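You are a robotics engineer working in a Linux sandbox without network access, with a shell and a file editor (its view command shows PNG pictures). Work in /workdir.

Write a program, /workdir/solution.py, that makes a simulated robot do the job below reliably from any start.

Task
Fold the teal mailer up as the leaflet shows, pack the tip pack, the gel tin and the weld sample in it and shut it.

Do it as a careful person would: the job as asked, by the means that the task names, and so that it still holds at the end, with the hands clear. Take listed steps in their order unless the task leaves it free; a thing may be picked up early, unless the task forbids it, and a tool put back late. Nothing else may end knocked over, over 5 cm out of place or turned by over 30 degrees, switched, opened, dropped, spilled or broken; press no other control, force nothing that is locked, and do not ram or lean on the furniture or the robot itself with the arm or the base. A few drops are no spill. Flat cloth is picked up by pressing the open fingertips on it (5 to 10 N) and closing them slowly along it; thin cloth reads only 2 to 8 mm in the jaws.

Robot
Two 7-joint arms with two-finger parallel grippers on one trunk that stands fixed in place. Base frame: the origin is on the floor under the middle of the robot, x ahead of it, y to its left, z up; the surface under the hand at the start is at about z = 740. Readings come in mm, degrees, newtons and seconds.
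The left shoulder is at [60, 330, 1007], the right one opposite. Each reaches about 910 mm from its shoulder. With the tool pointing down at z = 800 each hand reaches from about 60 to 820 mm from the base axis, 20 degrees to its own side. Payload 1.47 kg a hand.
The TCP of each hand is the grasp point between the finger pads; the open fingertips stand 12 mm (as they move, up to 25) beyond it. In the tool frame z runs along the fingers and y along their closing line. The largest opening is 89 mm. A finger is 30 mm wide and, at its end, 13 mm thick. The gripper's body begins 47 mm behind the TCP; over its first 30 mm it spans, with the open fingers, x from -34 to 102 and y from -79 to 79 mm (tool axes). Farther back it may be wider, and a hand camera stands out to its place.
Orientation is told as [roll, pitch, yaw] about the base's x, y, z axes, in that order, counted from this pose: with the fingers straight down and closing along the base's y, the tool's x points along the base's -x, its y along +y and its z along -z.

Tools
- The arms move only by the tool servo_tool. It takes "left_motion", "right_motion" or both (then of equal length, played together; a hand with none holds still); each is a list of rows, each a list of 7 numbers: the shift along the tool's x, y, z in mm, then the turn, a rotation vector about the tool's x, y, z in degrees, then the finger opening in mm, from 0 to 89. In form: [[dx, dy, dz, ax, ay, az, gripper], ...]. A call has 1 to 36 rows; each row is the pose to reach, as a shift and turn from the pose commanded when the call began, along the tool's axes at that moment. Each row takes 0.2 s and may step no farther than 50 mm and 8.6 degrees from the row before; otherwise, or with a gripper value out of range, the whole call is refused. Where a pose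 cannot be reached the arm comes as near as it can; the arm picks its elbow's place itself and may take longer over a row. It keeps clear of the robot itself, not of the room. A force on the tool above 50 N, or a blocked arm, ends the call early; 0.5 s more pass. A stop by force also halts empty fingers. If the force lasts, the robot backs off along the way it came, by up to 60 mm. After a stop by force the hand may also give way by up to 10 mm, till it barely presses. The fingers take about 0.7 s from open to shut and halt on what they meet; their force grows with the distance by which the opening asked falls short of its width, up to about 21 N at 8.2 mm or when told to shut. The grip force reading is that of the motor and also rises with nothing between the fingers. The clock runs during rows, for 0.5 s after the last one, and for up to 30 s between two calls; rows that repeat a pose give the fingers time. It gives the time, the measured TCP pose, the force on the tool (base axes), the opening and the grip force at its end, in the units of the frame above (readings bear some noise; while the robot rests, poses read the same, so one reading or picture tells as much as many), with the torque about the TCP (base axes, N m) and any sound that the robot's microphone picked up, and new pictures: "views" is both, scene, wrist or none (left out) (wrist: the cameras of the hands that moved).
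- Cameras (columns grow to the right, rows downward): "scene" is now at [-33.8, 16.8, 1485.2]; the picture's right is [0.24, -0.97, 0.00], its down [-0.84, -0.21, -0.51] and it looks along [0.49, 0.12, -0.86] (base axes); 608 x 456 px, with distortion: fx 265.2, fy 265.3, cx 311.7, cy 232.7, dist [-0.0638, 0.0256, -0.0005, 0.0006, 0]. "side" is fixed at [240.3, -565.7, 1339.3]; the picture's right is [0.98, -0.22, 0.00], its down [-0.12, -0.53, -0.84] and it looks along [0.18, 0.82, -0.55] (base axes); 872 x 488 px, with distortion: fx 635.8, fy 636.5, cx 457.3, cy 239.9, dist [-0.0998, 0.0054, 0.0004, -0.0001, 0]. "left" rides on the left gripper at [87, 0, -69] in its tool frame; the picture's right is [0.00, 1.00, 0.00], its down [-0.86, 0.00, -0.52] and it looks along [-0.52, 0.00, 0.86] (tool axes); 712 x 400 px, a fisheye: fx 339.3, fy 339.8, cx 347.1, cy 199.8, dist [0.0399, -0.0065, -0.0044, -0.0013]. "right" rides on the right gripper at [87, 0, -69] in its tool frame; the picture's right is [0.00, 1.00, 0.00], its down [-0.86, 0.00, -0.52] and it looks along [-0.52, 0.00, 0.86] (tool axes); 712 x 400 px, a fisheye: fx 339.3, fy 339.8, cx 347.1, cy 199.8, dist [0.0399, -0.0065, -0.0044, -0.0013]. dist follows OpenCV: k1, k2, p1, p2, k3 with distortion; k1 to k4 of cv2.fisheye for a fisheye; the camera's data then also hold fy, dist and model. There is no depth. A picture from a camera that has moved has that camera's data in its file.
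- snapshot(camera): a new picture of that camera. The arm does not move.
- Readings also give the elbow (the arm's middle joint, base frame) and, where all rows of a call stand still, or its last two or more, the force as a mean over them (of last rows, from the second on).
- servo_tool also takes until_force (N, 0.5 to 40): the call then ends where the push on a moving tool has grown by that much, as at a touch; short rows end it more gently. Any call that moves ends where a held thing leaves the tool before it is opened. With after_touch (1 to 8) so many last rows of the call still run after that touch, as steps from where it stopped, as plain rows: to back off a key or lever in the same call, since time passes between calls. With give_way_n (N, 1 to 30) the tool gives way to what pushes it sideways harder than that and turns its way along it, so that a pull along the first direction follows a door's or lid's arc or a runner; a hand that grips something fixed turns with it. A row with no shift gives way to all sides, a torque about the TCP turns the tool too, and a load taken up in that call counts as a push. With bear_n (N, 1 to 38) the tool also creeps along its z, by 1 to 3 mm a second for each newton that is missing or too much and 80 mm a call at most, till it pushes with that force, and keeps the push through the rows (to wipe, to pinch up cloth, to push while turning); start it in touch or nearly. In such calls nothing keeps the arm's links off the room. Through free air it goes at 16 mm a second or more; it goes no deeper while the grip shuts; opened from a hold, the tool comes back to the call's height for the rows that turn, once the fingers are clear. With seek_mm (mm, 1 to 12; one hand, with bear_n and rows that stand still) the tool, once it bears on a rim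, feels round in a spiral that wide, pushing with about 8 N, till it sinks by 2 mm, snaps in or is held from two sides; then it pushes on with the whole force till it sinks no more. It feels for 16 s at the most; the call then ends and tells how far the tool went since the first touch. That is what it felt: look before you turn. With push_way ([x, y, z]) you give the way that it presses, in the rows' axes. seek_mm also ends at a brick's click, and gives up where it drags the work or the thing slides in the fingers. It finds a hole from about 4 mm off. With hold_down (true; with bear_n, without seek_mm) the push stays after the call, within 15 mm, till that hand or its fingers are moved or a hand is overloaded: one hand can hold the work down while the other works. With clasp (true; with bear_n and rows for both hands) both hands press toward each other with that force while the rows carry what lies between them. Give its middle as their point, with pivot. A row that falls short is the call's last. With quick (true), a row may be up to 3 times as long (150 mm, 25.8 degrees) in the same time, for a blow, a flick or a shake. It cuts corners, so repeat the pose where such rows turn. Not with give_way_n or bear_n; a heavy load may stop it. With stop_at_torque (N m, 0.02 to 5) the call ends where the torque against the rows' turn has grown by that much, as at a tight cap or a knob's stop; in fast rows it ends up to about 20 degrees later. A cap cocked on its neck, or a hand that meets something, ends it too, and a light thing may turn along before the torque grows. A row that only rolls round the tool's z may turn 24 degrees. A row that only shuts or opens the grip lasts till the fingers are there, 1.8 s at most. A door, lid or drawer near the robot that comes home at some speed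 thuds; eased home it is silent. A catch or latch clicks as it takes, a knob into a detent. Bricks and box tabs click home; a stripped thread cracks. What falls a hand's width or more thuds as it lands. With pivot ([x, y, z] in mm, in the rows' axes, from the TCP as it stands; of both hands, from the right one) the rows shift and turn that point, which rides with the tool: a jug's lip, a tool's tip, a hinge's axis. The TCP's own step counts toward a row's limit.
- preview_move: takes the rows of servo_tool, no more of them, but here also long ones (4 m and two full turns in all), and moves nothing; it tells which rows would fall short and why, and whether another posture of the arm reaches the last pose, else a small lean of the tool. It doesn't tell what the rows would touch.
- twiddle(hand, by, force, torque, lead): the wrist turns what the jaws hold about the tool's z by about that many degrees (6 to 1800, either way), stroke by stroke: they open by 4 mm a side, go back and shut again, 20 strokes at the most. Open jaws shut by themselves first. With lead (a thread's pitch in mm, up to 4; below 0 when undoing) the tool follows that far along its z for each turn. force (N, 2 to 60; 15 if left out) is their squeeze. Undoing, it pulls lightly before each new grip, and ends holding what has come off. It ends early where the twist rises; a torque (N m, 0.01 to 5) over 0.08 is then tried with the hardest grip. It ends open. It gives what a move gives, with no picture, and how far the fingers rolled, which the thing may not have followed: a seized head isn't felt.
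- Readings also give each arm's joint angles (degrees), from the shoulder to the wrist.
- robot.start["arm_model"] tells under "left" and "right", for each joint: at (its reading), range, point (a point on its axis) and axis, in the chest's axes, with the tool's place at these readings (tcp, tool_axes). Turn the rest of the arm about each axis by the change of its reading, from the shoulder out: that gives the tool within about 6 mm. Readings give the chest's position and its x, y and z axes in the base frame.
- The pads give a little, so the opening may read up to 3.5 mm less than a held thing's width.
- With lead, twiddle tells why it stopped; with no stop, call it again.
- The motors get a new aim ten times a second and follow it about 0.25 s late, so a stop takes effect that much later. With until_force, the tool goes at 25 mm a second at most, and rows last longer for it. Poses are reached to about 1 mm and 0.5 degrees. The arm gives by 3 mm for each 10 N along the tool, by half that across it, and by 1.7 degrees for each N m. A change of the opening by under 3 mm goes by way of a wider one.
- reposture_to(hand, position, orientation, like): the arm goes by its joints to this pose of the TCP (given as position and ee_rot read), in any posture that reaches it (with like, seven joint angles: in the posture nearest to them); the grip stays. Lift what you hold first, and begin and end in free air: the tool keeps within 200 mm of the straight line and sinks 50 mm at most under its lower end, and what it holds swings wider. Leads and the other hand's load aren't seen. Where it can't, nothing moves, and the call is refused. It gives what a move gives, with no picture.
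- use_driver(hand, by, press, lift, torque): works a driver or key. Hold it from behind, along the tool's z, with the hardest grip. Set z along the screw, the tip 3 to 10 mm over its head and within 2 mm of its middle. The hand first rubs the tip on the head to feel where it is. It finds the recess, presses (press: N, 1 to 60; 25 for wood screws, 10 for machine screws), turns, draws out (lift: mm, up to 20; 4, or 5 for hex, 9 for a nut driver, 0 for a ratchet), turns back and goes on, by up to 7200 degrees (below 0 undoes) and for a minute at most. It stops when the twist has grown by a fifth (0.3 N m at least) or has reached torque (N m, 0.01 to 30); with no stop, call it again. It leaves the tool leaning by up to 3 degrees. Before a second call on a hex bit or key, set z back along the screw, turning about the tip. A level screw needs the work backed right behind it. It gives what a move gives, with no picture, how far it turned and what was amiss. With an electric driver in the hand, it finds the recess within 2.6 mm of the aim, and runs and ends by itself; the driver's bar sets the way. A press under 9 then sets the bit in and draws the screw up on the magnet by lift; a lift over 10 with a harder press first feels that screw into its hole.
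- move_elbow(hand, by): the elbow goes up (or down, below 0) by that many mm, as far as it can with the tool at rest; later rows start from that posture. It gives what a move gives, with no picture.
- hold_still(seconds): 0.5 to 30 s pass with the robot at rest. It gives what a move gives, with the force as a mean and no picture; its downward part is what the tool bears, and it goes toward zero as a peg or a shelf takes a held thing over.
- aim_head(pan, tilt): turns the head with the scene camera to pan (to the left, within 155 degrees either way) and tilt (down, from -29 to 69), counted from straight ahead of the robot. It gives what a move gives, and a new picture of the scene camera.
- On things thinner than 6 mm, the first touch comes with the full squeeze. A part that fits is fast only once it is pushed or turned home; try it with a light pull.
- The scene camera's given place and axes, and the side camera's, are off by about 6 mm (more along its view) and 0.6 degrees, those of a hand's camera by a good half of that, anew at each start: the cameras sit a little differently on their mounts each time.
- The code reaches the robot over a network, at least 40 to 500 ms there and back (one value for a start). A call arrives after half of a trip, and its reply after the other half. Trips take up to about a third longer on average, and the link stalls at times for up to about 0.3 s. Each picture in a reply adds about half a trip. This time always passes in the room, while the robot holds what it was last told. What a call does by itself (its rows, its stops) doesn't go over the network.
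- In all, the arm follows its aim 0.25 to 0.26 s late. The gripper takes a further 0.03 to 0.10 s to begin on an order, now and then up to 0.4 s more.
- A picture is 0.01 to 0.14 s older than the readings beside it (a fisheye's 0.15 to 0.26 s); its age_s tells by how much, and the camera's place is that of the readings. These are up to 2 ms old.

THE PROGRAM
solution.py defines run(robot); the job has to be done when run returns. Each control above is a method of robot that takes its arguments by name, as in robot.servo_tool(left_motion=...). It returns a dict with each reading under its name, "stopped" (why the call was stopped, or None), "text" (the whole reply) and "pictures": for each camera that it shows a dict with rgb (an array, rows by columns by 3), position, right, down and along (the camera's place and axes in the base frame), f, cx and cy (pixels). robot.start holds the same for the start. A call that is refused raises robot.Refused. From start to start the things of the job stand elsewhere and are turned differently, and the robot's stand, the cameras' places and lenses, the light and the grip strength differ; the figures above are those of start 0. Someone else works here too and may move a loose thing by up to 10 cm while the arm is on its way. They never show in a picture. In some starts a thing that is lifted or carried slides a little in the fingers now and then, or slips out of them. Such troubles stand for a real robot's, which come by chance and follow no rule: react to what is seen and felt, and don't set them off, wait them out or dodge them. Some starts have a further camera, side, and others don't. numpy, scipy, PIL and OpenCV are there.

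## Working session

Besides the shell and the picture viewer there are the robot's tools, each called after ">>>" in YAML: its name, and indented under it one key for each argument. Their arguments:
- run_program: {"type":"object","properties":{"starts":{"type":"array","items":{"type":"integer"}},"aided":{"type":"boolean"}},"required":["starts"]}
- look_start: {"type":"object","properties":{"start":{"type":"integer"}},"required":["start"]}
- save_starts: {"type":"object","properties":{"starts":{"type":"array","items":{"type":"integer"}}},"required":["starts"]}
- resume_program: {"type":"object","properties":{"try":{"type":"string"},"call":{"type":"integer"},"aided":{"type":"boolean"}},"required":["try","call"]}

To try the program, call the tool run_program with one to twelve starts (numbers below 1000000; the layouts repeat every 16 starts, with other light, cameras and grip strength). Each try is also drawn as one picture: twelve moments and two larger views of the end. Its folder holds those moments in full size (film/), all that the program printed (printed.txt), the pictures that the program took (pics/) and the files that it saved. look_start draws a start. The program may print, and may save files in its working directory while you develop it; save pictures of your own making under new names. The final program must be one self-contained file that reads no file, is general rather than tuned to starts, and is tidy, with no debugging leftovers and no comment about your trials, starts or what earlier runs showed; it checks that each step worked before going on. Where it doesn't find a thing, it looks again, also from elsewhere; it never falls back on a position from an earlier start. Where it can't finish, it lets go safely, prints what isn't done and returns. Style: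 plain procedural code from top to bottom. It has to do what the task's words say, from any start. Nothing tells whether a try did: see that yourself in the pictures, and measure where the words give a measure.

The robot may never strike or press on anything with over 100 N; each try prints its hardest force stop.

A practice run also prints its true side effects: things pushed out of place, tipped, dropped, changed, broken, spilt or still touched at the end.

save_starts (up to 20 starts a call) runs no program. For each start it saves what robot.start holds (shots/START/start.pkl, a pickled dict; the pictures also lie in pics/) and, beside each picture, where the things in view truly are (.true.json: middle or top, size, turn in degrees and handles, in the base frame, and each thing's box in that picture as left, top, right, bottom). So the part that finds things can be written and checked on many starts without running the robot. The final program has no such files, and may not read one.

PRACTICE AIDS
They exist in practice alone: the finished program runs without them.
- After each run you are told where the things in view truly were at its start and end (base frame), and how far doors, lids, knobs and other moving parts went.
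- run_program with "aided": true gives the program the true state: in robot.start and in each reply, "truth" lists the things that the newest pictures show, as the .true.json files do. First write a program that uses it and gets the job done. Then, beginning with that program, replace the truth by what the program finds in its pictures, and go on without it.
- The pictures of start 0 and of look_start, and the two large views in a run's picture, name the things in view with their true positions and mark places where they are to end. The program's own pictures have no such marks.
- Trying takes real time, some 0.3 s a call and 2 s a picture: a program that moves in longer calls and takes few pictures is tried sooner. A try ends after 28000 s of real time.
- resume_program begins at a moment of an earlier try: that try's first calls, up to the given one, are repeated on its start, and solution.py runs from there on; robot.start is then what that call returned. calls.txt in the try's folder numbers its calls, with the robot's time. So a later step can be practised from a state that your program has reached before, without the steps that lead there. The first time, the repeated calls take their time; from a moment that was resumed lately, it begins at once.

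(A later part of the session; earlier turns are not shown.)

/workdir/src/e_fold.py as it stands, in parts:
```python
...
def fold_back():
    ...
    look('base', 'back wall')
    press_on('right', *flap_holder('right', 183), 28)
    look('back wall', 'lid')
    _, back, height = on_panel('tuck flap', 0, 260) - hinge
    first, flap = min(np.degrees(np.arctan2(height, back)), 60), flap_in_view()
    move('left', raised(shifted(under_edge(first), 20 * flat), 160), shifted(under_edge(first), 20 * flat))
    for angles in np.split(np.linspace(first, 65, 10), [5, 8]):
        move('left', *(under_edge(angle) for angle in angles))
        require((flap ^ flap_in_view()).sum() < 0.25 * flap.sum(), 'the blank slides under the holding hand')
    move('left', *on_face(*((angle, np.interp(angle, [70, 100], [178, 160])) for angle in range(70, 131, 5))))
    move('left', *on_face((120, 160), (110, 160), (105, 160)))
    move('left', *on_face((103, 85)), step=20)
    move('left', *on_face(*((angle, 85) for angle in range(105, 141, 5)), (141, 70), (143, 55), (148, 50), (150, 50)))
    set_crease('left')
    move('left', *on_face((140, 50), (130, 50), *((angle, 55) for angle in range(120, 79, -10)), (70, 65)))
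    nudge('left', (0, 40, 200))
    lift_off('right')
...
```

View /workdir/runs/077_start160/film.png

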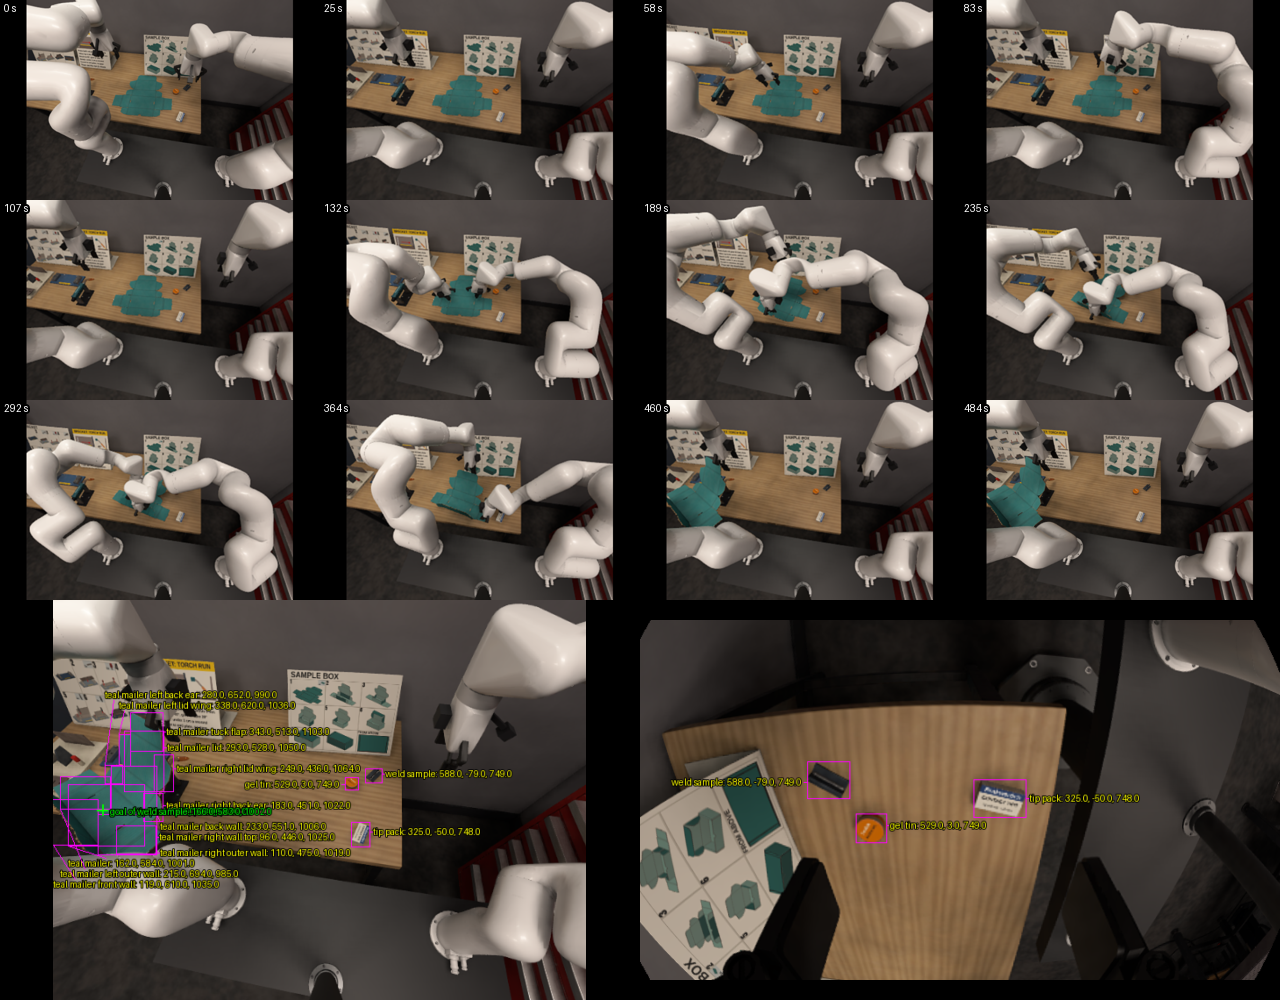

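```bash
cd /workdir && sed -i 's/< 0.25 \* flap.sum()/< 0.08 * flap.sum()/' src/e_fold.py && ./mk && cp -r src keep/src_078 && cp solution.py keep/final_078.py && awk 'length>120' solution.py; grep -c "_say\|truth\|pickle\|RuntimeError" solution.py; diff keep/final_076.py solution.py
```

```text
0
712c712
<         strain = max(0, 325 - left) + max(0, right - 695)
---
>         strain = max(0, 325 - left, left - 385) + max(0, right - 695)
912a913,942
> def bring_back():
>     """If the half-folded blank has been pushed off the work place, slide it back by its side flaps."""
>     goal = now['work place']
>     for _ in range(4):
>         if np.linalg.norm(to_box([goal['x'], goal['y'], now['bench']])) < 25:
>             return
>         for hand in HANDS:
>             hover_to_hold(hand, *flap_holder(hand, 150))
>         look('base', 'back wall', 'lid')
>         for hand in HANDS:
>             press_on(hand, *flap_holder(hand, 150), 8)
>         for share in (1 / 3, 1 / 2, 1):
>             middle, spun = to_base((0, 0, 0)), turn(UP, share * wrap(goal['yaw'] - now['mailer']['yaw']))
>             now['mailer'].update({key: now['mailer'][key] + share * (goal[key] - now['mailer'][key]) for key in POSE})
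>             for hand in HANDS:
>                 bear(hand, 8)
>             play({hand: [Pose(to_base((0, 0, 0)) + spun @ (now[hand].tcp - middle), spun @ now[hand].axes, 40)]
>                   for hand in HANDS}, step=3, spin=1.2)
>         for hand in HANDS:
>             lift_off(hand)
>         locate(take_views(*HANDS), ('base', 'back wall', 'lid'))
>     raise Failed('the blank does not follow the fingers')
> 
> 
> def flap_in_view():
>     """Where the right hand's camera shows teal ahead of the fingers that hold the flap."""
>     view = take_views('right')[0]
>     return view['teal'][:int(view['cy']) + 35] > 0.3
> 
> 
927a958
>     bring_back()
929c960
<     hover('left', raised(shifted(under_edge(20), 20 * flat), 280))
---
>     hover('left', raised(shifted(under_edge(20), 20 * FRONT), 280))
931c962
<     press_on('right', *flap_holder('right', 183))
---
>     press_on('right', *flap_holder('right', 183), 28)
933,935c964,969
<     first = min(now['mailer']['back wall'], 60)
<     move('left', raised(shifted(under_edge(first), 20 * flat), 200), shifted(under_edge(first), 20 * flat))
<     move('left', *(under_edge(angle) for angle in np.linspace(first, 65, 10)))
---
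>     _, back, height = on_panel('tuck flap', 0, 260) - hinge
>     first, flap = min(np.degrees(np.arctan2(height, back)), 60), flap_in_view()
>     move('left', raised(shifted(under_edge(first), 20 * flat), 160), shifted(under_edge(first), 20 * flat))
>     for angles in np.split(np.linspace(first, 65, 10), [5, 8]):
>         move('left', *(under_edge(angle) for angle in angles))
>         require((flap ^ flap_in_view()).sum() < 0.08 * flap.sum(), 'the blank slides under the holding hand')
```

>>> run_program:
  starts: [172,173,174,175,176,177,178,179,180,181,183,186]
  aided: false

```text
start 172: the program ran to its end; ended at 1447 s after 766 calls; force stops 0; side effects: none; picture: runs/078_start172/film.png
truly, at the start (base frame, mm): teal mailer middle [402.0, 185.0, 741.0], turned -52.0 degrees; tip pack middle [287.0, -97.0, 748.0], turned -6.0 degrees; teal mailer inside top [405.0, 187.0, 743.0], turned -52.0 degrees; gel tin middle [444.0, -77.0, 749.0], turned -74.0 degrees; weld sample middle [545.0, -191.0, 749.0], turned 178.0 degrees; teal mailer back wall middle [465.0, 235.0, 741.0], turned to -0.0 degrees (shut 90.0, open 0.0); teal mailer lid middle [527.0, 284.0, 741.0], turned to -0.0 degrees (shut 90.0, open 0.0); teal mailer right back ear middle [533.0, 146.0, 741.0], turned to 0.0 degrees (shut 90.0, open 0.0); teal mailer right lid wing middle [591.0, 203.0, 741.0], turned to 0.0 degrees (shut 90.0, open 0.0); teal mailer left back ear middle [394.0, 322.0, 741.0], turned to 0.0 degrees (shut 90.0, open 0.0); teal mailer right outer wall middle [478.0, 89.0, 741.0], turned to -0.0 degrees (shut 90.0, open 0.0); teal mailer left lid wing middle [463.0, 365.0, 741.0], turned to 0.0 degrees (shut 90.0, open 0.0);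 teal mailer tuck flap middle [586.0, 331.0, 741.0], turned to -0.0 degrees (shut 90.0, open 0.0); teal mailer right wall top middle [498.0, 64.0, 741.0], turned to -0.0 degrees (shut 90.0, open 0.0); teal mailer left outer wall middle [326.0, 281.0, 741.0], turned to -0.0 degrees (shut 90.0, open 0.0); teal mailer front wall middle [339.0, 135.0, 741.0], turned to 0.0 degrees (shut 90.0, open 0.0)
truly, at the end (base frame, mm): teal mailer middle [373.0, 210.0, 741.0], turned -112.0 degrees; tip pack middle [394.0, 249.0, 751.0], turned -23.0 degrees; teal mailer inside top [377.0, 208.0, 743.0], turned -112.0 degrees; gel tin middle [357.0, 164.0, 752.0], turned -17.0 degrees; weld sample middle [372.0, 210.0, 752.0], turned -22.0 degrees; practice torch middle [366.0, 620.0, 801.0], turned -90.0 degrees; teal mailer left wall top middle [407.0, 294.0, 800.0], turned to 86.7 degrees (shut 90.0, open 0.0); teal mailer left front ear middle [377.0, 305.0, 771.0], turned to 89.4 degrees (shut 90.0, open 0.0); teal mailer left outer wall middle [408.0, 297.0, 771.0], turned to 89.5 degrees (shut 90.0, open 0.0); teal mailer left lid wing middle [404.0, 284.0, 776.0], turned to 93.4 degrees (shut 90.0, open 0.0); teal mailer left inner wall middle [405.0, 290.0, 772.0], turned to 92.6 degrees (shut 90.0, open 0.0); teal mailer left back ear middle [433.0, 283.0, 769.0], turned to 89.5 degrees (shut 90.0, open 0.0); teal mailer lid middle [373.0, 210.0, 797.0], turned to 91.3 degrees (shut 90.0, open 0.0); teal mailer front wall middle [323.0, 230.0, 770.0], turned to 84.1 degrees (shut 90.0, open 0.0); teal mailer tuck flap middle [328.0, 228.0, 769.0], turned to 88.1 degrees (shut 90.0, open 0.0); teal mailer back wall middle [420.0, 191.0, 771.0], turned to 91.3 degrees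 (shut 90.0, open 0.0)
truly, parts that move: teal mailer back wall turns from 90 (shut) to 0 (open) degrees: -0 at the start, -0 to 146.5 on the way, 91.3 at the end; teal mailer lid turns from 90 (shut) to 0 (open) degrees: -0 at the start, -2.5 to 91.3 on the way, 91.3 at the end; teal mailer right back ear turns from 90 (shut) to 0 (open) degrees: 0 at the start, -23.8 to 146.1 on the way, 89.5 at the end; teal mailer right lid wing turns from 90 (shut) to 0 (open) degrees: 0 at the start, 0 to 160 on the way, 90.9 at the end; teal mailer left back ear turns from 90 (shut) to 0 (open) degrees: 0 at the start, -23.8 to 145.4 on the way, 89.5 at the end; teal mailer right outer wall turns from 90 (shut) to 0 (open) degrees: -0 at the start, -0.2 to 90.6 on the way, 89.6 at the end; teal mailer left lid wing turns from 90 (shut) to 0 (open) degrees: 0 at the start, 0 to 164.3 on the way, 93.4 at the end; teal mailer tuck flap turns from 90 (shut) to 0 (open) degrees: -0 at the start, -38.6 to 116 on the way, 88.1 at the end
The mailer is folded, packed and shut.

start 173: the program ran to its end; ended at 1267 s after 779 calls; force stops 0; side effects: none; picture: runs/078_start173/film.png
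truly, at the start (base frame, mm): teal mailer middle [322.0, 253.0, 741.0], turned -81.0 degrees; tip pack middle [559.0, -61.0, 748.0], turned 146.0 degrees; teal mailer inside top [326.0, 253.0, 743.0], turned -81.0 degrees; gel tin middle [412.0, -13.0, 749.0], turned 152.0 degrees; weld sample middle [265.0, -24.0, 749.0], turned -129.0 degrees; teal mailer lid middle [479.0, 278.0, 741.0], turned to -0.0 degrees (shut 90.0, open 0.0); teal mailer back wall middle [401.0, 265.0, 741.0], turned to -0.0 degrees (shut 90.0, open 0.0); teal mailer left lid wing middle [463.0, 380.0, 741.0], turned to 0.0 degrees (shut 90.0, open 0.0); teal mailer left back ear middle [382.0, 376.0, 741.0], turned to 0.0 degrees (shut 90.0, open 0.0); teal mailer tuck flap middle [553.0, 290.0, 741.0], turned to -0.0 degrees (shut 90.0, open 0.0); teal mailer right lid wing middle [496.0, 176.0, 741.0], turned to 0.0 degrees (shut 90.0, open 0.0); teal mailer right back ear middle [418.0, 154.0, 741.0], turned to 0.0 degrees (shut 90.0, open 0.0); teal mailer left outer wall middle [302.0, 373.0, 741.0], turned to -0.0 degrees (shut 90.0, open 0.0); teal mailer left wall top middle [297.0, 405.0, 741.0], turned to -0.0 degrees (shut 90.0, open 0.0); teal mailer right inner wall middle [351.0, 69.0, 741.0], turned to -0.0 degrees (shut 90.0, open 0.0); teal mailer right outer wall middle [341.0, 132.0, 741.0], turned to -0.0 degrees (shut 90.0, open 0.0)
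truly, at the end (base frame, mm): teal mailer middle [376.0, 254.0, 741.0], turned -107.0 degrees; tip pack middle [397.0, 295.0, 751.0], turned 162.0 degrees; teal mailer inside top [380.0, 252.0, 743.0], turned -107.0 degrees; gel tin middle [369.0, 214.0, 752.0], turned -147.0 degrees; weld sample middle [381.0, 257.0, 752.0], turned -17.0 degrees; teal mailer left wall top middle [402.0, 340.0, 800.0], turned to 75.9 degrees (shut 90.0, open 0.0); teal mailer left front ear middle [372.0, 349.0, 771.0], turned to 89.4 degrees (shut 90.0, open 0.0); teal mailer left lid wing middle [400.0, 331.0, 776.0], turned to 91.2 degrees (shut 90.0, open 0.0); teal mailer left outer wall middle [403.0, 343.0, 771.0], turned to 89.7 degrees (shut 90.0, open 0.0); teal mailer left inner wall middle [401.0, 336.0, 773.0], turned to 103.2 degrees (shut 90.0, open 0.0); practice torch middle [367.0, 670.0, 801.0], turned -90.0 degrees; teal mailer left back ear middle [429.0, 332.0, 769.0], turned to 89.5 degrees (shut 90.0, open 0.0); teal mailer lid middle [376.0, 254.0, 797.0], turned to 91.3 degrees (shut 90.0, open 0.0); teal mailer front wall middle [325.0, 269.0, 770.0], turned to 86.1 degrees (shut 90.0, open 0.0); teal mailer tuck flap middle [329.0, 268.0, 769.0], turned to 88.1 degrees (shut 90.0, open 0.0); teal mailer back wall middle [425.0, 239.0, 771.0], turned to 91.3 degrees (shut 90.0, open 0.0)
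truly, parts that move: teal mailer lid turns from 90 (shut) to 0 (open) degrees: -0 at the start, -3.5 to 91.3 on the way, 91.3 at the end; teal mailer back wall turns from 90 (shut) to 0 (open) degrees: -0 at the start, -0 to 145.9 on the way, 91.3 at the end; teal mailer left lid wing turns from 90 (shut) to 0 (open) degrees: 0 at the start, 0 to 161 on the way, 91.2 at the end; teal mailer left back ear turns from 90 (shut) to 0 (open) degrees: 0 at the start, -22.3 to 143.7 on the way, 89.5 at the end; teal mailer tuck flap turns from 90 (shut) to 0 (open) degrees: -0 at the start, -2 to 116.9 on the way, 88.1 at the end; teal mailer right lid wing turns from 90 (shut) to 0 (open) degrees: 0 at the start, 0 to 164.1 on the way, 92.2 at the end; teal mailer right back ear turns from 90 (shut) to 0 (open) degrees: 0 at the start, -22.3 to 143.5 on the way, 89.5 at the end; teal mailer left outer wall turns from 90 (shut) to 0 (open) degrees: -0 at the start, -0.1 to 90.5 on the way, 89.7 at the end
Trouble with packing the gel tin: the gel tin has moved.
The mailer is folded, packed and shut.

start 174: the program ran to its end; ended at 1317 s after 732 calls; force stops 0; side effects: none; picture: runs/078_start174/film.png
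truly, at the start (base frame, mm): teal mailer middle [436.0, 188.0, 741.0], turned -71.0 degrees; tip pack middle [380.0, -166.0, 748.0], turned -162.0 degrees; teal mailer inside top [439.0, 189.0, 743.0], turned -71.0 degrees; gel tin middle [392.0, -34.0, 749.0], turned -1.0 degrees; weld sample middle [536.0, -146.0, 749.0], turned -135.0 degrees; teal mailer front wall middle [360.0, 161.0, 741.0], turned to 0.0 degrees (shut 90.0, open 0.0); teal mailer right inner wall middle [497.0, 12.0, 741.0], turned to -0.0 degrees (shut 90.0, open 0.0); teal mailer left outer wall middle [395.0, 303.0, 741.0], turned to -0.0 degrees (shut 90.0, open 0.0); teal mailer back wall middle [512.0, 214.0, 741.0], turned to -0.0 degrees (shut 90.0, open 0.0); teal mailer left front ear middle [324.0, 268.0, 741.0], turned to -0.0 degrees (shut 90.0, open 0.0); teal mailer left back ear middle [473.0, 320.0, 741.0], turned to 0.0 degrees (shut 90.0, open 0.0); teal mailer left wall top middle [385.0, 334.0, 741.0], turned to -0.0 degrees (shut 90.0, open 0.0); teal mailer right wall top middle [486.0, 41.0, 741.0], turned to -0.0 degrees (shut 90.0, open 0.0); teal mailer right front ear middle [398.0, 55.0, 741.0], turned to -0.0 degrees (shut 90.0, open 0.0); teal mailer right outer wall middle [476.0, 72.0, 741.0], turned to -0.0 degrees (shut 90.0, open 0.0); teal mailer left inner wall middle [374.0, 364.0, 741.0], turned to -0.0 degrees (shut 90.0, open 0.0)
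truly, at the end (base frame, mm): teal mailer middle [382.0, 252.0, 741.0], turned -107.0 degrees; tip pack middle [395.0, 294.0, 751.0], turned -19.0 degrees; teal mailer inside top [386.0, 250.0, 743.0], turned -107.0 degrees; gel tin middle [371.0, 212.0, 752.0], turned 47.0 degrees; weld sample middle [384.0, 255.0, 752.0], turned -17.0 degrees; practice torch middle [416.0, 620.0, 801.0], turned -90.0 degrees; teal mailer left wall top middle [408.0, 338.0, 800.0], turned to 80.7 degrees (shut 90.0, open 0.0); teal mailer left lid wing middle [407.0, 330.0, 776.0], turned to 90.7 degrees (shut 90.0, open 0.0); teal mailer left front ear middle [380.0, 347.0, 770.0], turned to 89.4 degrees (shut 90.0, open 0.0); teal mailer left outer wall middle [409.0, 341.0, 771.0], turned to 89.6 degrees (shut 90.0, open 0.0); teal mailer left inner wall middle [407.0, 334.0, 772.0], turned to 98.5 degrees (shut 90.0, open 0.0); teal mailer left back ear middle [436.0, 329.0, 769.0], turned to 89.5 degrees (shut 90.0, open 0.0); teal mailer lid middle [382.0, 252.0, 797.0], turned to 91.3 degrees (shut 90.0, open 0.0); teal mailer front wall middle [332.0, 267.0, 770.0], turned to 88.2 degrees (shut 90.0, open 0.0); teal mailer tuck flap middle [335.0, 266.0, 769.0], turned to 88.2 degrees (shut 90.0, open 0.0); teal mailer back wall middle [431.0, 237.0, 771.0], turned to 91.3 degrees (shut 90.0, open 0.0)
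truly, parts that move: teal mailer front wall turns from 90 (shut) to 0 (open) degrees: 0 at the start, 0 to 149.8 on the way, 88.2 at the end; teal mailer right inner wall turns from 90 (shut) to 0 (open) degrees: -0 at the start, -8.6 to 118.7 on the way, 94.1 at the end; teal mailer left outer wall turns from 90 (shut) to 0 (open) degrees: -0 at the start, -0.1 to 90.5 on the way, 89.6 at the end; teal mailer back wall turns from 90 (shut) to 0 (open) degrees: -0 at the start, -0 to 147.5 on the way, 91.3 at the end; teal mailer left front ear turns from 90 (shut) to 0 (open) degrees: -0 at the start, -40.2 to 156.5 on the way, 89.4 at the end; teal mailer left back ear turns from 90 (shut) to 0 (open) degrees: 0 at the start, -27.1 to 145.8 on the way, 89.5 at the end; teal mailer left wall top turns from 90 (shut) to 0 (open) degrees: -0 at the start, -1.7 to 91.4 on the way, 80.7 at the end; teal mailer right wall top turns from 90 (shut) to 0 (open) degrees: -0 at the start, -0.7 to 93.7 on the way, 85.1 at the end
The mailer is folded, packed and shut.

start 175: the program ran to its end; ended at 1719 s after 882 calls; force stops 0; side effects: none; picture: runs/078_start175/film.png
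truly, at the start (base frame, mm): teal mailer middle [353.0, 271.0, 741.0], turned -76.0 degrees; tip pack middle [348.0, -20.0, 748.0], turned 45.0 degrees; teal mailer inside top [357.0, 272.0, 743.0], turned -76.0 degrees; gel tin middle [620.0, -39.0, 749.0], turned -23.0 degrees; weld sample middle [495.0, 57.0, 749.0], turned -20.0 degrees; teal mailer back wall middle [431.0, 290.0, 741.0], turned to -0.0 degrees (shut 90.0, open 0.0); teal mailer front wall middle [275.0, 252.0, 741.0], turned to 0.0 degrees (shut 90.0, open 0.0); teal mailer left outer wall middle [324.0, 390.0, 741.0], turned to -0.0 degrees (shut 90.0, open 0.0); teal mailer left back ear middle [403.0, 399.0, 741.0], turned to 0.0 degrees (shut 90.0, open 0.0); teal mailer left front ear middle [249.0, 361.0, 741.0], turned to -0.0 degrees (shut 90.0, open 0.0); teal mailer right outer wall middle [382.0, 152.0, 741.0], turned to -0.0 degrees (shut 90.0, open 0.0); teal mailer left wall top middle [316.0, 421.0, 741.0], turned to -0.0 degrees (shut 90.0, open 0.0); teal mailer right inner wall middle [397.0, 90.0, 741.0], turned to -0.0 degrees (shut 90.0, open 0.0); teal mailer right back ear middle [456.0, 180.0, 741.0], turned to 0.0 degrees (shut 90.0, open 0.0); teal mailer lid middle [508.0, 308.0, 741.0], turned to -0.0 degrees (shut 90.0, open 0.0); teal mailer right front ear middle [303.0, 143.0, 741.0], turned to -0.0 degrees (shut 90.0, open 0.0)
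truly, at the end (base frame, mm): teal mailer middle [385.0, 290.0, 741.0], turned -101.0 degrees; tip pack middle [393.0, 334.0, 751.0], turned 168.0 degrees; teal mailer inside top [389.0, 290.0, 743.0], turned -101.0 degrees; gel tin middle [378.0, 249.0, 752.0], turned 51.0 degrees; weld sample middle [385.0, 293.0, 752.0], turned -13.0 degrees; teal mailer left wall top middle [402.0, 379.0, 800.0], turned to 80.8 degrees (shut 90.0, open 0.0); teal mailer left lid wing middle [401.0, 370.0, 776.0], turned to 92.6 degrees (shut 90.0, open 0.0); teal mailer left outer wall middle [403.0, 382.0, 771.0], turned to 89.6 degrees (shut 90.0, open 0.0); teal mailer left inner wall middle [401.0, 375.0, 772.0], turned to 98.4 degrees (shut 90.0, open 0.0); teal mailer left front ear middle [372.0, 385.0, 770.0], turned to 89.4 degrees (shut 90.0, open 0.0); teal mailer left back ear middle [430.0, 373.0, 769.0], turned to 89.5 degrees (shut 90.0, open 0.0); teal mailer lid middle [385.0, 290.0, 797.0], turned to 91.3 degrees (shut 90.0, open 0.0); teal mailer front wall middle [333.0, 301.0, 770.0], turned to 86.6 degrees (shut 90.0, open 0.0); teal mailer tuck flap middle [337.0, 300.0, 769.0], turned to 88.2 degrees (shut 90.0, open 0.0); teal mailer back wall middle [435.0, 281.0, 771.0], turned to 91.3 degrees (shut 90.0, open 0.0); practice torch middle [417.0, 720.0, 801.0], turned -90.0 degrees
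truly, parts that move: teal mailer back wall turns from 90 (shut) to 0 (open) degrees: -0 at the start, -0 to 146.9 on the way, 91.3 at the end; teal mailer front wall turns from 90 (shut) to 0 (open) degrees: 0 at the start, 0 to 149.1 on the way, 86.6 at the end; teal mailer left outer wall turns from 90 (shut) to 0 (open) degrees: -0 at the start, -0.1 to 90.5 on the way, 89.6 at the end; teal mailer left back ear turns from 90 (shut) to 0 (open) degrees: 0 at the start, -25.1 to 143.8 on the way, 89.5 at the end; teal mailer left front ear turns from 90 (shut) to 0 (open) degrees: -0 at the start, -37.1 to 151 on the way, 89.4 at the end; teal mailer right outer wall turns from 90 (shut) to 0 (open) degrees: -0 at the start, -0.6 to 90.5 on the way, 89.5 at the end; teal mailer left wall top turns from 90 (shut) to 0 (open) degrees: -0 at the start, -1.4 to 89.9 on the way, 80.8 at the end; teal mailer right inner wall turns from 90 (shut) to 0 (open) degrees: -0 at the start, -4.8 to 118.6 on the way, 95.3 at the end
Trouble with folding the back wall: the blank slides under the holding hand.
Trouble with folding the back wall: the blank slides under the holding hand.
Trouble with packing the tip pack: the tip pack is not in the fingers.
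The mailer is folded, packed and shut.

start 176: the program ran to its end; ended at 1360 s after 724 calls; force stops 0; side effects: none; picture: runs/078_start176/film.png
truly, at the start (base frame, mm): teal mailer middle [403.0, 233.0, 741.0], turned -86.0 degrees; tip pack middle [325.0, -50.0, 748.0], turned 165.0 degrees; teal mailer inside top [407.0, 234.0, 743.0], turned -86.0 degrees; gel tin middle [529.0, 3.0, 749.0], turned -124.0 degrees; weld sample middle [588.0, -79.0, 749.0], turned 147.0 degrees; teal mailer front wall middle [323.0, 228.0, 741.0], turned to 0.0 degrees (shut 90.0, open 0.0); teal mailer back wall middle [483.0, 239.0, 741.0], turned to -0.0 degrees (shut 90.0, open 0.0); teal mailer right outer wall middle [412.0, 111.0, 741.0], turned to -0.0 degrees (shut 90.0, open 0.0); teal mailer left outer wall middle [394.0, 356.0, 741.0], turned to -0.0 degrees (shut 90.0, open 0.0); teal mailer right front ear middle [332.0, 116.0, 741.0], turned to -0.0 degrees (shut 90.0, open 0.0); teal mailer right inner wall middle [416.0, 48.0, 741.0], turned to -0.0 degrees (shut 90.0, open 0.0); teal mailer left front ear middle [316.0, 340.0, 741.0], turned to -0.0 degrees (shut 90.0, open 0.0); teal mailer right back ear middle [490.0, 127.0, 741.0], turned to 0.0 degrees (shut 90.0, open 0.0); teal mailer left back ear middle [474.0, 351.0, 741.0], turned to 0.0 degrees (shut 90.0, open 0.0); teal mailer right wall top middle [414.0, 79.0, 741.0], turned to -0.0 degrees (shut 90.0, open 0.0); teal mailer left wall top middle [392.0, 388.0, 741.0], turned to -0.0 degrees (shut 90.0, open 0.0)
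truly, at the end (base frame, mm): teal mailer middle [376.0, 252.0, 741.0], turned -107.0 degrees; tip pack middle [390.0, 297.0, 751.0], turned 164.0 degrees; teal mailer inside top [380.0, 251.0, 743.0], turned -107.0 degrees; gel tin middle [366.0, 207.0, 752.0], turned -62.0 degrees; weld sample middle [378.0, 253.0, 752.0], turned 164.0 degrees; teal mailer left wall top middle [402.0, 339.0, 800.0], turned to 81.5 degrees (shut 90.0, open 0.0); teal mailer left front ear middle [372.0, 348.0, 771.0], turned to 89.4 degrees (shut 90.0, open 0.0); teal mailer left lid wing middle [401.0, 330.0, 776.0], turned to 91.6 degrees (shut 90.0, open 0.0); teal mailer left outer wall middle [403.0, 342.0, 771.0], turned to 89.6 degrees (shut 90.0, open 0.0); practice torch middle [417.0, 670.0, 801.0], turned -90.0 degrees; teal mailer left inner wall middle [401.0, 335.0, 772.0], turned to 97.7 degrees (shut 90.0, open 0.0); teal mailer left back ear middle [429.0, 331.0, 769.0], turned to 89.5 degrees (shut 90.0, open 0.0); teal mailer lid middle [377.0, 252.0, 797.0], turned to 91.3 degrees (shut 90.0, open 0.0); teal mailer front wall middle [325.0, 268.0, 770.0], turned to 86.1 degrees (shut 90.0, open 0.0); teal mailer tuck flap middle [330.0, 266.0, 769.0], turned to 88.1 degrees (shut 90.0, open 0.0); teal mailer back wall middle [425.0, 238.0, 771.0], turned to 91.3 degrees (shut 90.0, open 0.0)
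truly, parts that move: teal mailer front wall turns from 90 (shut) to 0 (open) degrees: 0 at the start, 0 to 149.3 on the way, 86.1 at the end; teal mailer back wall turns from 90 (shut) to 0 (open) degrees: -0 at the start, -0 to 146.9 on the way, 91.3 at the end; teal mailer right outer wall turns from 90 (shut) to 0 (open) degrees: -0 at the start, -0.1 to 90.5 on the way, 89.6 at the end; teal mailer left outer wall turns from 90 (shut) to 0 (open) degrees: -0 at the start, -0.1 to 90.6 on the way, 89.6 at the end; teal mailer right front ear turns from 90 (shut) to 0 (open) degrees: -0 at the start, -37.4 to 150.7 on the way, 89.4 at the end; teal mailer right inner wall turns from 90 (shut) to 0 (open) degrees: -0 at the start, -4.4 to 115.4 on the way, 97.7 at the end; teal mailer left front ear turns from 90 (shut) to 0 (open) degrees: -0 at the start, -37.4 to 152.5 on the way, 89.4 at the end; teal mailer right back ear turns from 90 (shut) to 0 (open) degrees: 0 at the start, -24.7 to 138.1 on the way, 89.5 at the end
The mailer is folded, packed and shut.

start 177: the program ran to its end; ended at 1573 s after 837 calls; force stops 0; side effects: none; picture: runs/078_start177/film.png
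truly, at the start (base frame, mm): teal mailer middle [438.0, 93.0, 741.0], turned -6.0 degrees; tip pack middle [375.0, -129.0, 748.0], turned 112.0 degrees; teal mailer inside top [438.0, 97.0, 743.0], turned -6.0 degrees; gel tin middle [412.0, -229.0, 749.0], turned -172.0 degrees; weld sample middle [469.0, -102.0, 749.0], turned 88.0 degrees; teal mailer back wall middle [446.0, 174.0, 741.0], turned to -0.0 degrees (shut 90.0, open 0.0); teal mailer lid middle [454.0, 252.0, 741.0], turned to -0.0 degrees (shut 90.0, open 0.0); teal mailer left back ear middle [334.0, 184.0, 741.0], turned to 0.0 degrees (shut 90.0, open 0.0); teal mailer left lid wing middle [352.0, 263.0, 741.0], turned to 0.0 degrees (shut 90.0, open 0.0); teal mailer left outer wall middle [316.0, 106.0, 741.0], turned to -0.0 degrees (shut 90.0, open 0.0); teal mailer right back ear middle [558.0, 161.0, 741.0], turned to 0.0 degrees (shut 90.0, open 0.0); teal mailer right lid wing middle [557.0, 242.0, 741.0], turned to 0.0 degrees (shut 90.0, open 0.0); teal mailer tuck flap middle [462.0, 327.0, 741.0], turned to -0.0 degrees (shut 90.0, open 0.0); teal mailer left wall top middle [284.0, 109.0, 741.0], turned to -0.0 degrees (shut 90.0, open 0.0); teal mailer right outer wall middle [560.0, 81.0, 741.0], turned to -0.0 degrees (shut 90.0, open 0.0); teal mailer front wall middle [430.0, 14.0, 741.0], turned to 0.0 degrees (shut 90.0, open 0.0)
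truly, at the end (base frame, mm): teal mailer middle [381.0, 253.0, 741.0], turned -106.0 degrees; tip pack middle [398.0, 293.0, 751.0], turned 162.0 degrees; teal mailer inside top [385.0, 251.0, 743.0], turned -106.0 degrees; gel tin middle [368.0, 212.0, 752.0], turned -96.0 degrees; weld sample middle [380.0, 255.0, 752.0], turned 164.0 degrees; practice torch middle [366.0, 570.0, 801.0], turned -90.0 degrees; teal mailer left wall top middle [406.0, 339.0, 800.0], turned to 78.1 degrees (shut 90.0, open 0.0); teal mailer left front ear middle [377.0, 348.0, 771.0], turned to 89.4 degrees (shut 90.0, open 0.0); teal mailer left lid wing middle [405.0, 330.0, 776.0], turned to 93.0 degrees (shut 90.0, open 0.0); teal mailer left outer wall middle [407.0, 342.0, 771.0], turned to 89.6 degrees (shut 90.0, open 0.0); teal mailer left inner wall middle [405.0, 335.0, 773.0], turned to 101.0 degrees (shut 90.0, open 0.0); teal mailer left back ear middle [434.0, 331.0, 769.0], turned to 89.5 degrees (shut 90.0, open 0.0); teal mailer lid middle [381.0, 252.0, 797.0], turned to 91.3 degrees (shut 90.0, open 0.0); teal mailer front wall middle [330.0, 268.0, 770.0], turned to 86.2 degrees (shut 90.0, open 0.0); teal mailer tuck flap middle [334.0, 266.0, 769.0], turned to 88.1 degrees (shut 90.0, open 0.0); teal mailer back wall middle [430.0, 238.0, 771.0], turned to 91.3 degrees (shut 90.0, open 0.0)
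truly, parts that move: teal mailer back wall turns from 90 (shut) to 0 (open) degrees: -0 at the start, -0 to 145.6 on the way, 91.3 at the end; teal mailer lid turns from 90 (shut) to 0 (open) degrees: -0 at the start, -2.9 to 91.3 on the way, 91.3 at the end; teal mailer left back ear turns from 90 (shut) to 0 (open) degrees: 0 at the start, -21.2 to 144.1 on the way, 89.5 at the end; teal mailer left lid wing turns from 90 (shut) to 0 (open) degrees: 0 at the start, 0 to 163.8 on the way, 93 at the end; teal mailer left outer wall turns from 90 (shut) to 0 (open) degrees: -0 at the start, -0.1 to 90.6 on the way, 89.6 at the end; teal mailer right back ear turns from 90 (shut) to 0 (open) degrees: 0 at the start, -21.2 to 145.2 on the way, 89.5 at the end; teal mailer right lid wing turns from 90 (shut) to 0 (open) degrees: 0 at the start, 0 to 162.5 on the way, 91.8 at the end; teal mailer tuck flap turns from 90 (shut) to 0 (open) degrees: -0 at the start, -0 to 115.7 on the way, 88.1 at the end
The mailer is folded, packed and shut.

start 178: the program ran to its end; ended at 1361 s after 808 calls; force stops 0; side effects: none; picture: runs/078_start178/film.png
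truly, at the start (base frame, mm): teal mailer middle [339.0, 164.0, 741.0], turned -103.0 degrees; tip pack middle [440.0, -152.0, 748.0], turned 7.0 degrees; teal mailer inside top [343.0, 163.0, 743.0], turned -103.0 degrees; gel tin middle [531.0, -38.0, 749.0], turned 91.0 degrees; weld sample middle [264.0, -149.0, 749.0], turned 100.0 degrees; teal mailer back wall middle [418.0, 146.0, 741.0], turned to -0.0 degrees (shut 90.0, open 0.0); teal mailer left back ear middle [441.0, 256.0, 741.0], turned to 0.0 degrees (shut 90.0, open 0.0); teal mailer lid middle [495.0, 129.0, 741.0], turned to -0.0 degrees (shut 90.0, open 0.0); teal mailer left lid wing middle [518.0, 229.0, 741.0], turned to 0.0 degrees (shut 90.0, open 0.0); teal mailer left outer wall middle [366.0, 283.0, 741.0], turned to -0.0 degrees (shut 90.0, open 0.0); teal mailer left wall top middle [373.0, 315.0, 741.0], turned to -0.0 degrees (shut 90.0, open 0.0); teal mailer right back ear middle [392.0, 37.0, 741.0], turned to 0.0 degrees (shut 90.0, open 0.0); teal mailer tuck flap middle [568.0, 112.0, 741.0], turned to -0.0 degrees (shut 90.0, open 0.0); teal mailer right lid wing middle [472.0, 28.0, 741.0], turned to 0.0 degrees (shut 90.0, open 0.0); teal mailer front wall middle [261.0, 181.0, 741.0], turned to 0.0 degrees (shut 90.0, open 0.0); teal mailer left inner wall middle [380.0, 345.0, 741.0], turned to -0.0 degrees (shut 90.0, open 0.0)
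truly, at the end (base frame, mm): teal mailer middle [387.0, 251.0, 741.0], turned -106.0 degrees; tip pack middle [396.0, 293.0, 751.0], turned 165.0 degrees; teal mailer inside top [390.0, 250.0, 743.0], turned -106.0 degrees; gel tin middle [376.0, 210.0, 752.0], turned 175.0 degrees; weld sample middle [389.0, 251.0, 752.0], turned 165.0 degrees; teal mailer left wall top middle [411.0, 338.0, 800.0], turned to 75.0 degrees (shut 90.0, open 0.0); practice torch middle [366.0, 620.0, 801.0], turned -90.0 degrees; teal mailer left front ear middle [381.0, 346.0, 770.0], turned to 89.5 degrees (shut 90.0, open 0.0); teal mailer left lid wing middle [409.0, 329.0, 776.0], turned to 92.6 degrees (shut 90.0, open 0.0); teal mailer left outer wall middle [412.0, 341.0, 771.0], turned to 89.7 degrees (shut 90.0, open 0.0); teal mailer left inner wall middle [410.0, 334.0, 773.0], turned to 104.0 degrees (shut 90.0, open 0.0); teal mailer left back ear middle [438.0, 330.0, 769.0], turned to 89.5 degrees (shut 90.0, open 0.0); teal mailer lid middle [387.0, 251.0, 797.0], turned to 91.3 degrees (shut 90.0, open 0.0); teal mailer front wall middle [336.0, 265.0, 770.0], turned to 87.1 degrees (shut 90.0, open 0.0); teal mailer tuck flap middle [339.0, 264.0, 769.0], turned to 88.2 degrees (shut 90.0, open 0.0); teal mailer back wall middle [436.0, 237.0, 771.0], turned to 91.3 degrees (shut 90.0, open 0.0)
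truly, parts that move: teal mailer back wall turns from 90 (shut) to 0 (open) degrees: -0 at the start, -0 to 146.2 on the way, 91.3 at the end; teal mailer left back ear turns from 90 (shut) to 0 (open) degrees: 0 at the start, -22.8 to 143.5 on the way, 89.5 at the end; teal mailer lid turns from 90 (shut) to 0 (open) degrees: -0 at the start, -2.8 to 91.3 on the way, 91.3 at the end; teal mailer left lid wing turns from 90 (shut) to 0 (open) degrees: 0 at the start, 0 to 163.8 on the way, 92.6 at the end; teal mailer left outer wall turns from 90 (shut) to 0 (open) degrees: -0 at the start, -0.1 to 90.8 on the way, 89.7 at the end; teal mailer left wall top turns from 90 (shut) to 0 (open) degrees: -0 at the start, -0.2 to 84.3 on the way, 75 at the end; teal mailer right back ear turns from 90 (shut) to 0 (open) degrees: 0 at the start, -22.8 to 146.6 on the way, 89.5 at the end; teal mailer tuck flap turns from 90 (shut) to 0 (open) degrees: -0 at the start, -0 to 117.1 on the way, 88.2 at the end
Trouble with packing the gel tin: the gel tin is not in the fingers.
The mailer is folded, packed and shut.

start 179: the program ran to its end; ended at 1486 s after 758 calls; force stops 0; side effects: none; picture: runs/078_start179/film.png
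truly, at the start (base frame, mm): teal mailer middle [418.0, 141.0, 741.0], turned -127.0 degrees; tip pack middle [567.0, -114.0, 748.0], turned -78.0 degrees; teal mailer inside top [422.0, 139.0, 743.0], turned -127.0 degrees; gel tin middle [341.0, -183.0, 749.0], turned 98.0 degrees; weld sample middle [468.0, -142.0, 749.0], turned -24.0 degrees; teal mailer back wall middle [483.0, 92.0, 741.0], turned to -0.0 degrees (shut 90.0, open 0.0); teal mailer front wall middle [355.0, 190.0, 741.0], turned to 0.0 degrees (shut 90.0, open 0.0); teal mailer left outer wall middle [493.0, 239.0, 741.0], turned to -0.0 degrees (shut 90.0, open 0.0); teal mailer left back ear middle [550.0, 183.0, 741.0], turned to 0.0 degrees (shut 90.0, open 0.0); teal mailer left front ear middle [424.0, 279.0, 741.0], turned to -0.0 degrees (shut 90.0, open 0.0); teal mailer left wall top middle [513.0, 264.0, 741.0], turned to -0.0 degrees (shut 90.0, open 0.0); teal mailer right outer wall middle [344.0, 44.0, 741.0], turned to -0.0 degrees (shut 90.0, open 0.0); teal mailer right back ear middle [413.0, 4.0, 741.0], turned to 0.0 degrees (shut 90.0, open 0.0); teal mailer lid middle [545.0, 45.0, 741.0], turned to -0.0 degrees (shut 90.0, open 0.0); teal mailer right front ear middle [287.0, 100.0, 741.0], turned to -0.0 degrees (shut 90.0, open 0.0); teal mailer left inner wall middle [532.0, 289.0, 741.0], turned to -0.0 degrees (shut 90.0, open 0.0)
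truly, at the end (base frame, mm): teal mailer middle [422.0, 250.0, 741.0], turned -105.0 degrees; tip pack middle [431.0, 292.0, 751.0], turned -15.0 degrees; teal mailer inside top [426.0, 249.0, 743.0], turned -105.0 degrees; gel tin middle [415.0, 209.0, 752.0], turned 165.0 degrees; weld sample middle [423.0, 253.0, 752.0], turned -16.0 degrees; practice torch middle [466.0, 620.0, 801.0], turned -90.0 degrees; teal mailer left wall top middle [445.0, 337.0, 800.0], turned to 85.6 degrees (shut 90.0, open 0.0); teal mailer left front ear middle [415.0, 345.0, 771.0], turned to 89.4 degrees (shut 90.0, open 0.0); teal mailer left lid wing middle [444.0, 329.0, 776.0], turned to 91.2 degrees (shut 90.0, open 0.0); teal mailer left outer wall middle [446.0, 341.0, 771.0], turned to 89.5 degrees (shut 90.0, open 0.0); teal mailer left inner wall middle [444.0, 334.0, 772.0], turned to 93.7 degrees (shut 90.0, open 0.0); teal mailer left back ear middle [473.0, 330.0, 769.0], turned to 89.5 degrees (shut 90.0, open 0.0); teal mailer lid middle [422.0, 250.0, 797.0], turned to 91.3 degrees (shut 90.0, open 0.0); teal mailer front wall middle [370.0, 264.0, 770.0], turned to 85.7 degrees (shut 90.0, open 0.0); teal mailer tuck flap middle [375.0, 263.0, 769.0], turned to 88.1 degrees (shut 90.0, open 0.0); teal mailer back wall middle [471.0, 237.0, 771.0], turned to 91.3 degrees (shut 90.0, open 0.0)
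truly, parts that move: teal mailer back wall turns from 90 (shut) to 0 (open) degrees: -0 at the start, -0 to 146.8 on the way, 91.3 at the end; teal mailer front wall turns from 90 (shut) to 0 (open) degrees: 0 at the start, 0 to 148.5 on the way, 85.7 at the end; teal mailer left outer wall turns from 90 (shut) to 0 (open) degrees: -0 at the start, -0.1 to 90.5 on the way, 89.5 at the end; teal mailer left back ear turns from 90 (shut) to 0 (open) degrees: 0 at the start, -24.6 to 145.9 on the way, 89.5 at the end; teal mailer left front ear turns from 90 (shut) to 0 (open) degrees: -0 at the start, -34.6 to 152 on the way, 89.4 at the end; teal mailer left wall top turns from 90 (shut) to 0 (open) degrees: -0 at the start, -0 to 93.9 on the way, 85.6 at the end; teal mailer right outer wall turns from 90 (shut) to 0 (open) degrees: -0 at the start, -0.3 to 90.5 on the way, 89.5 at the end; teal mailer right back ear turns from 90 (shut) to 0 (open) degrees: 0 at the start, -24.6 to 146.7 on the way, 89.5 at the end
The mailer is folded, packed and shut.

start 180: the program ran to its end; ended at 1369 s after 780 calls; force stops 0; side effects: none; picture: runs/078_start180/film.png
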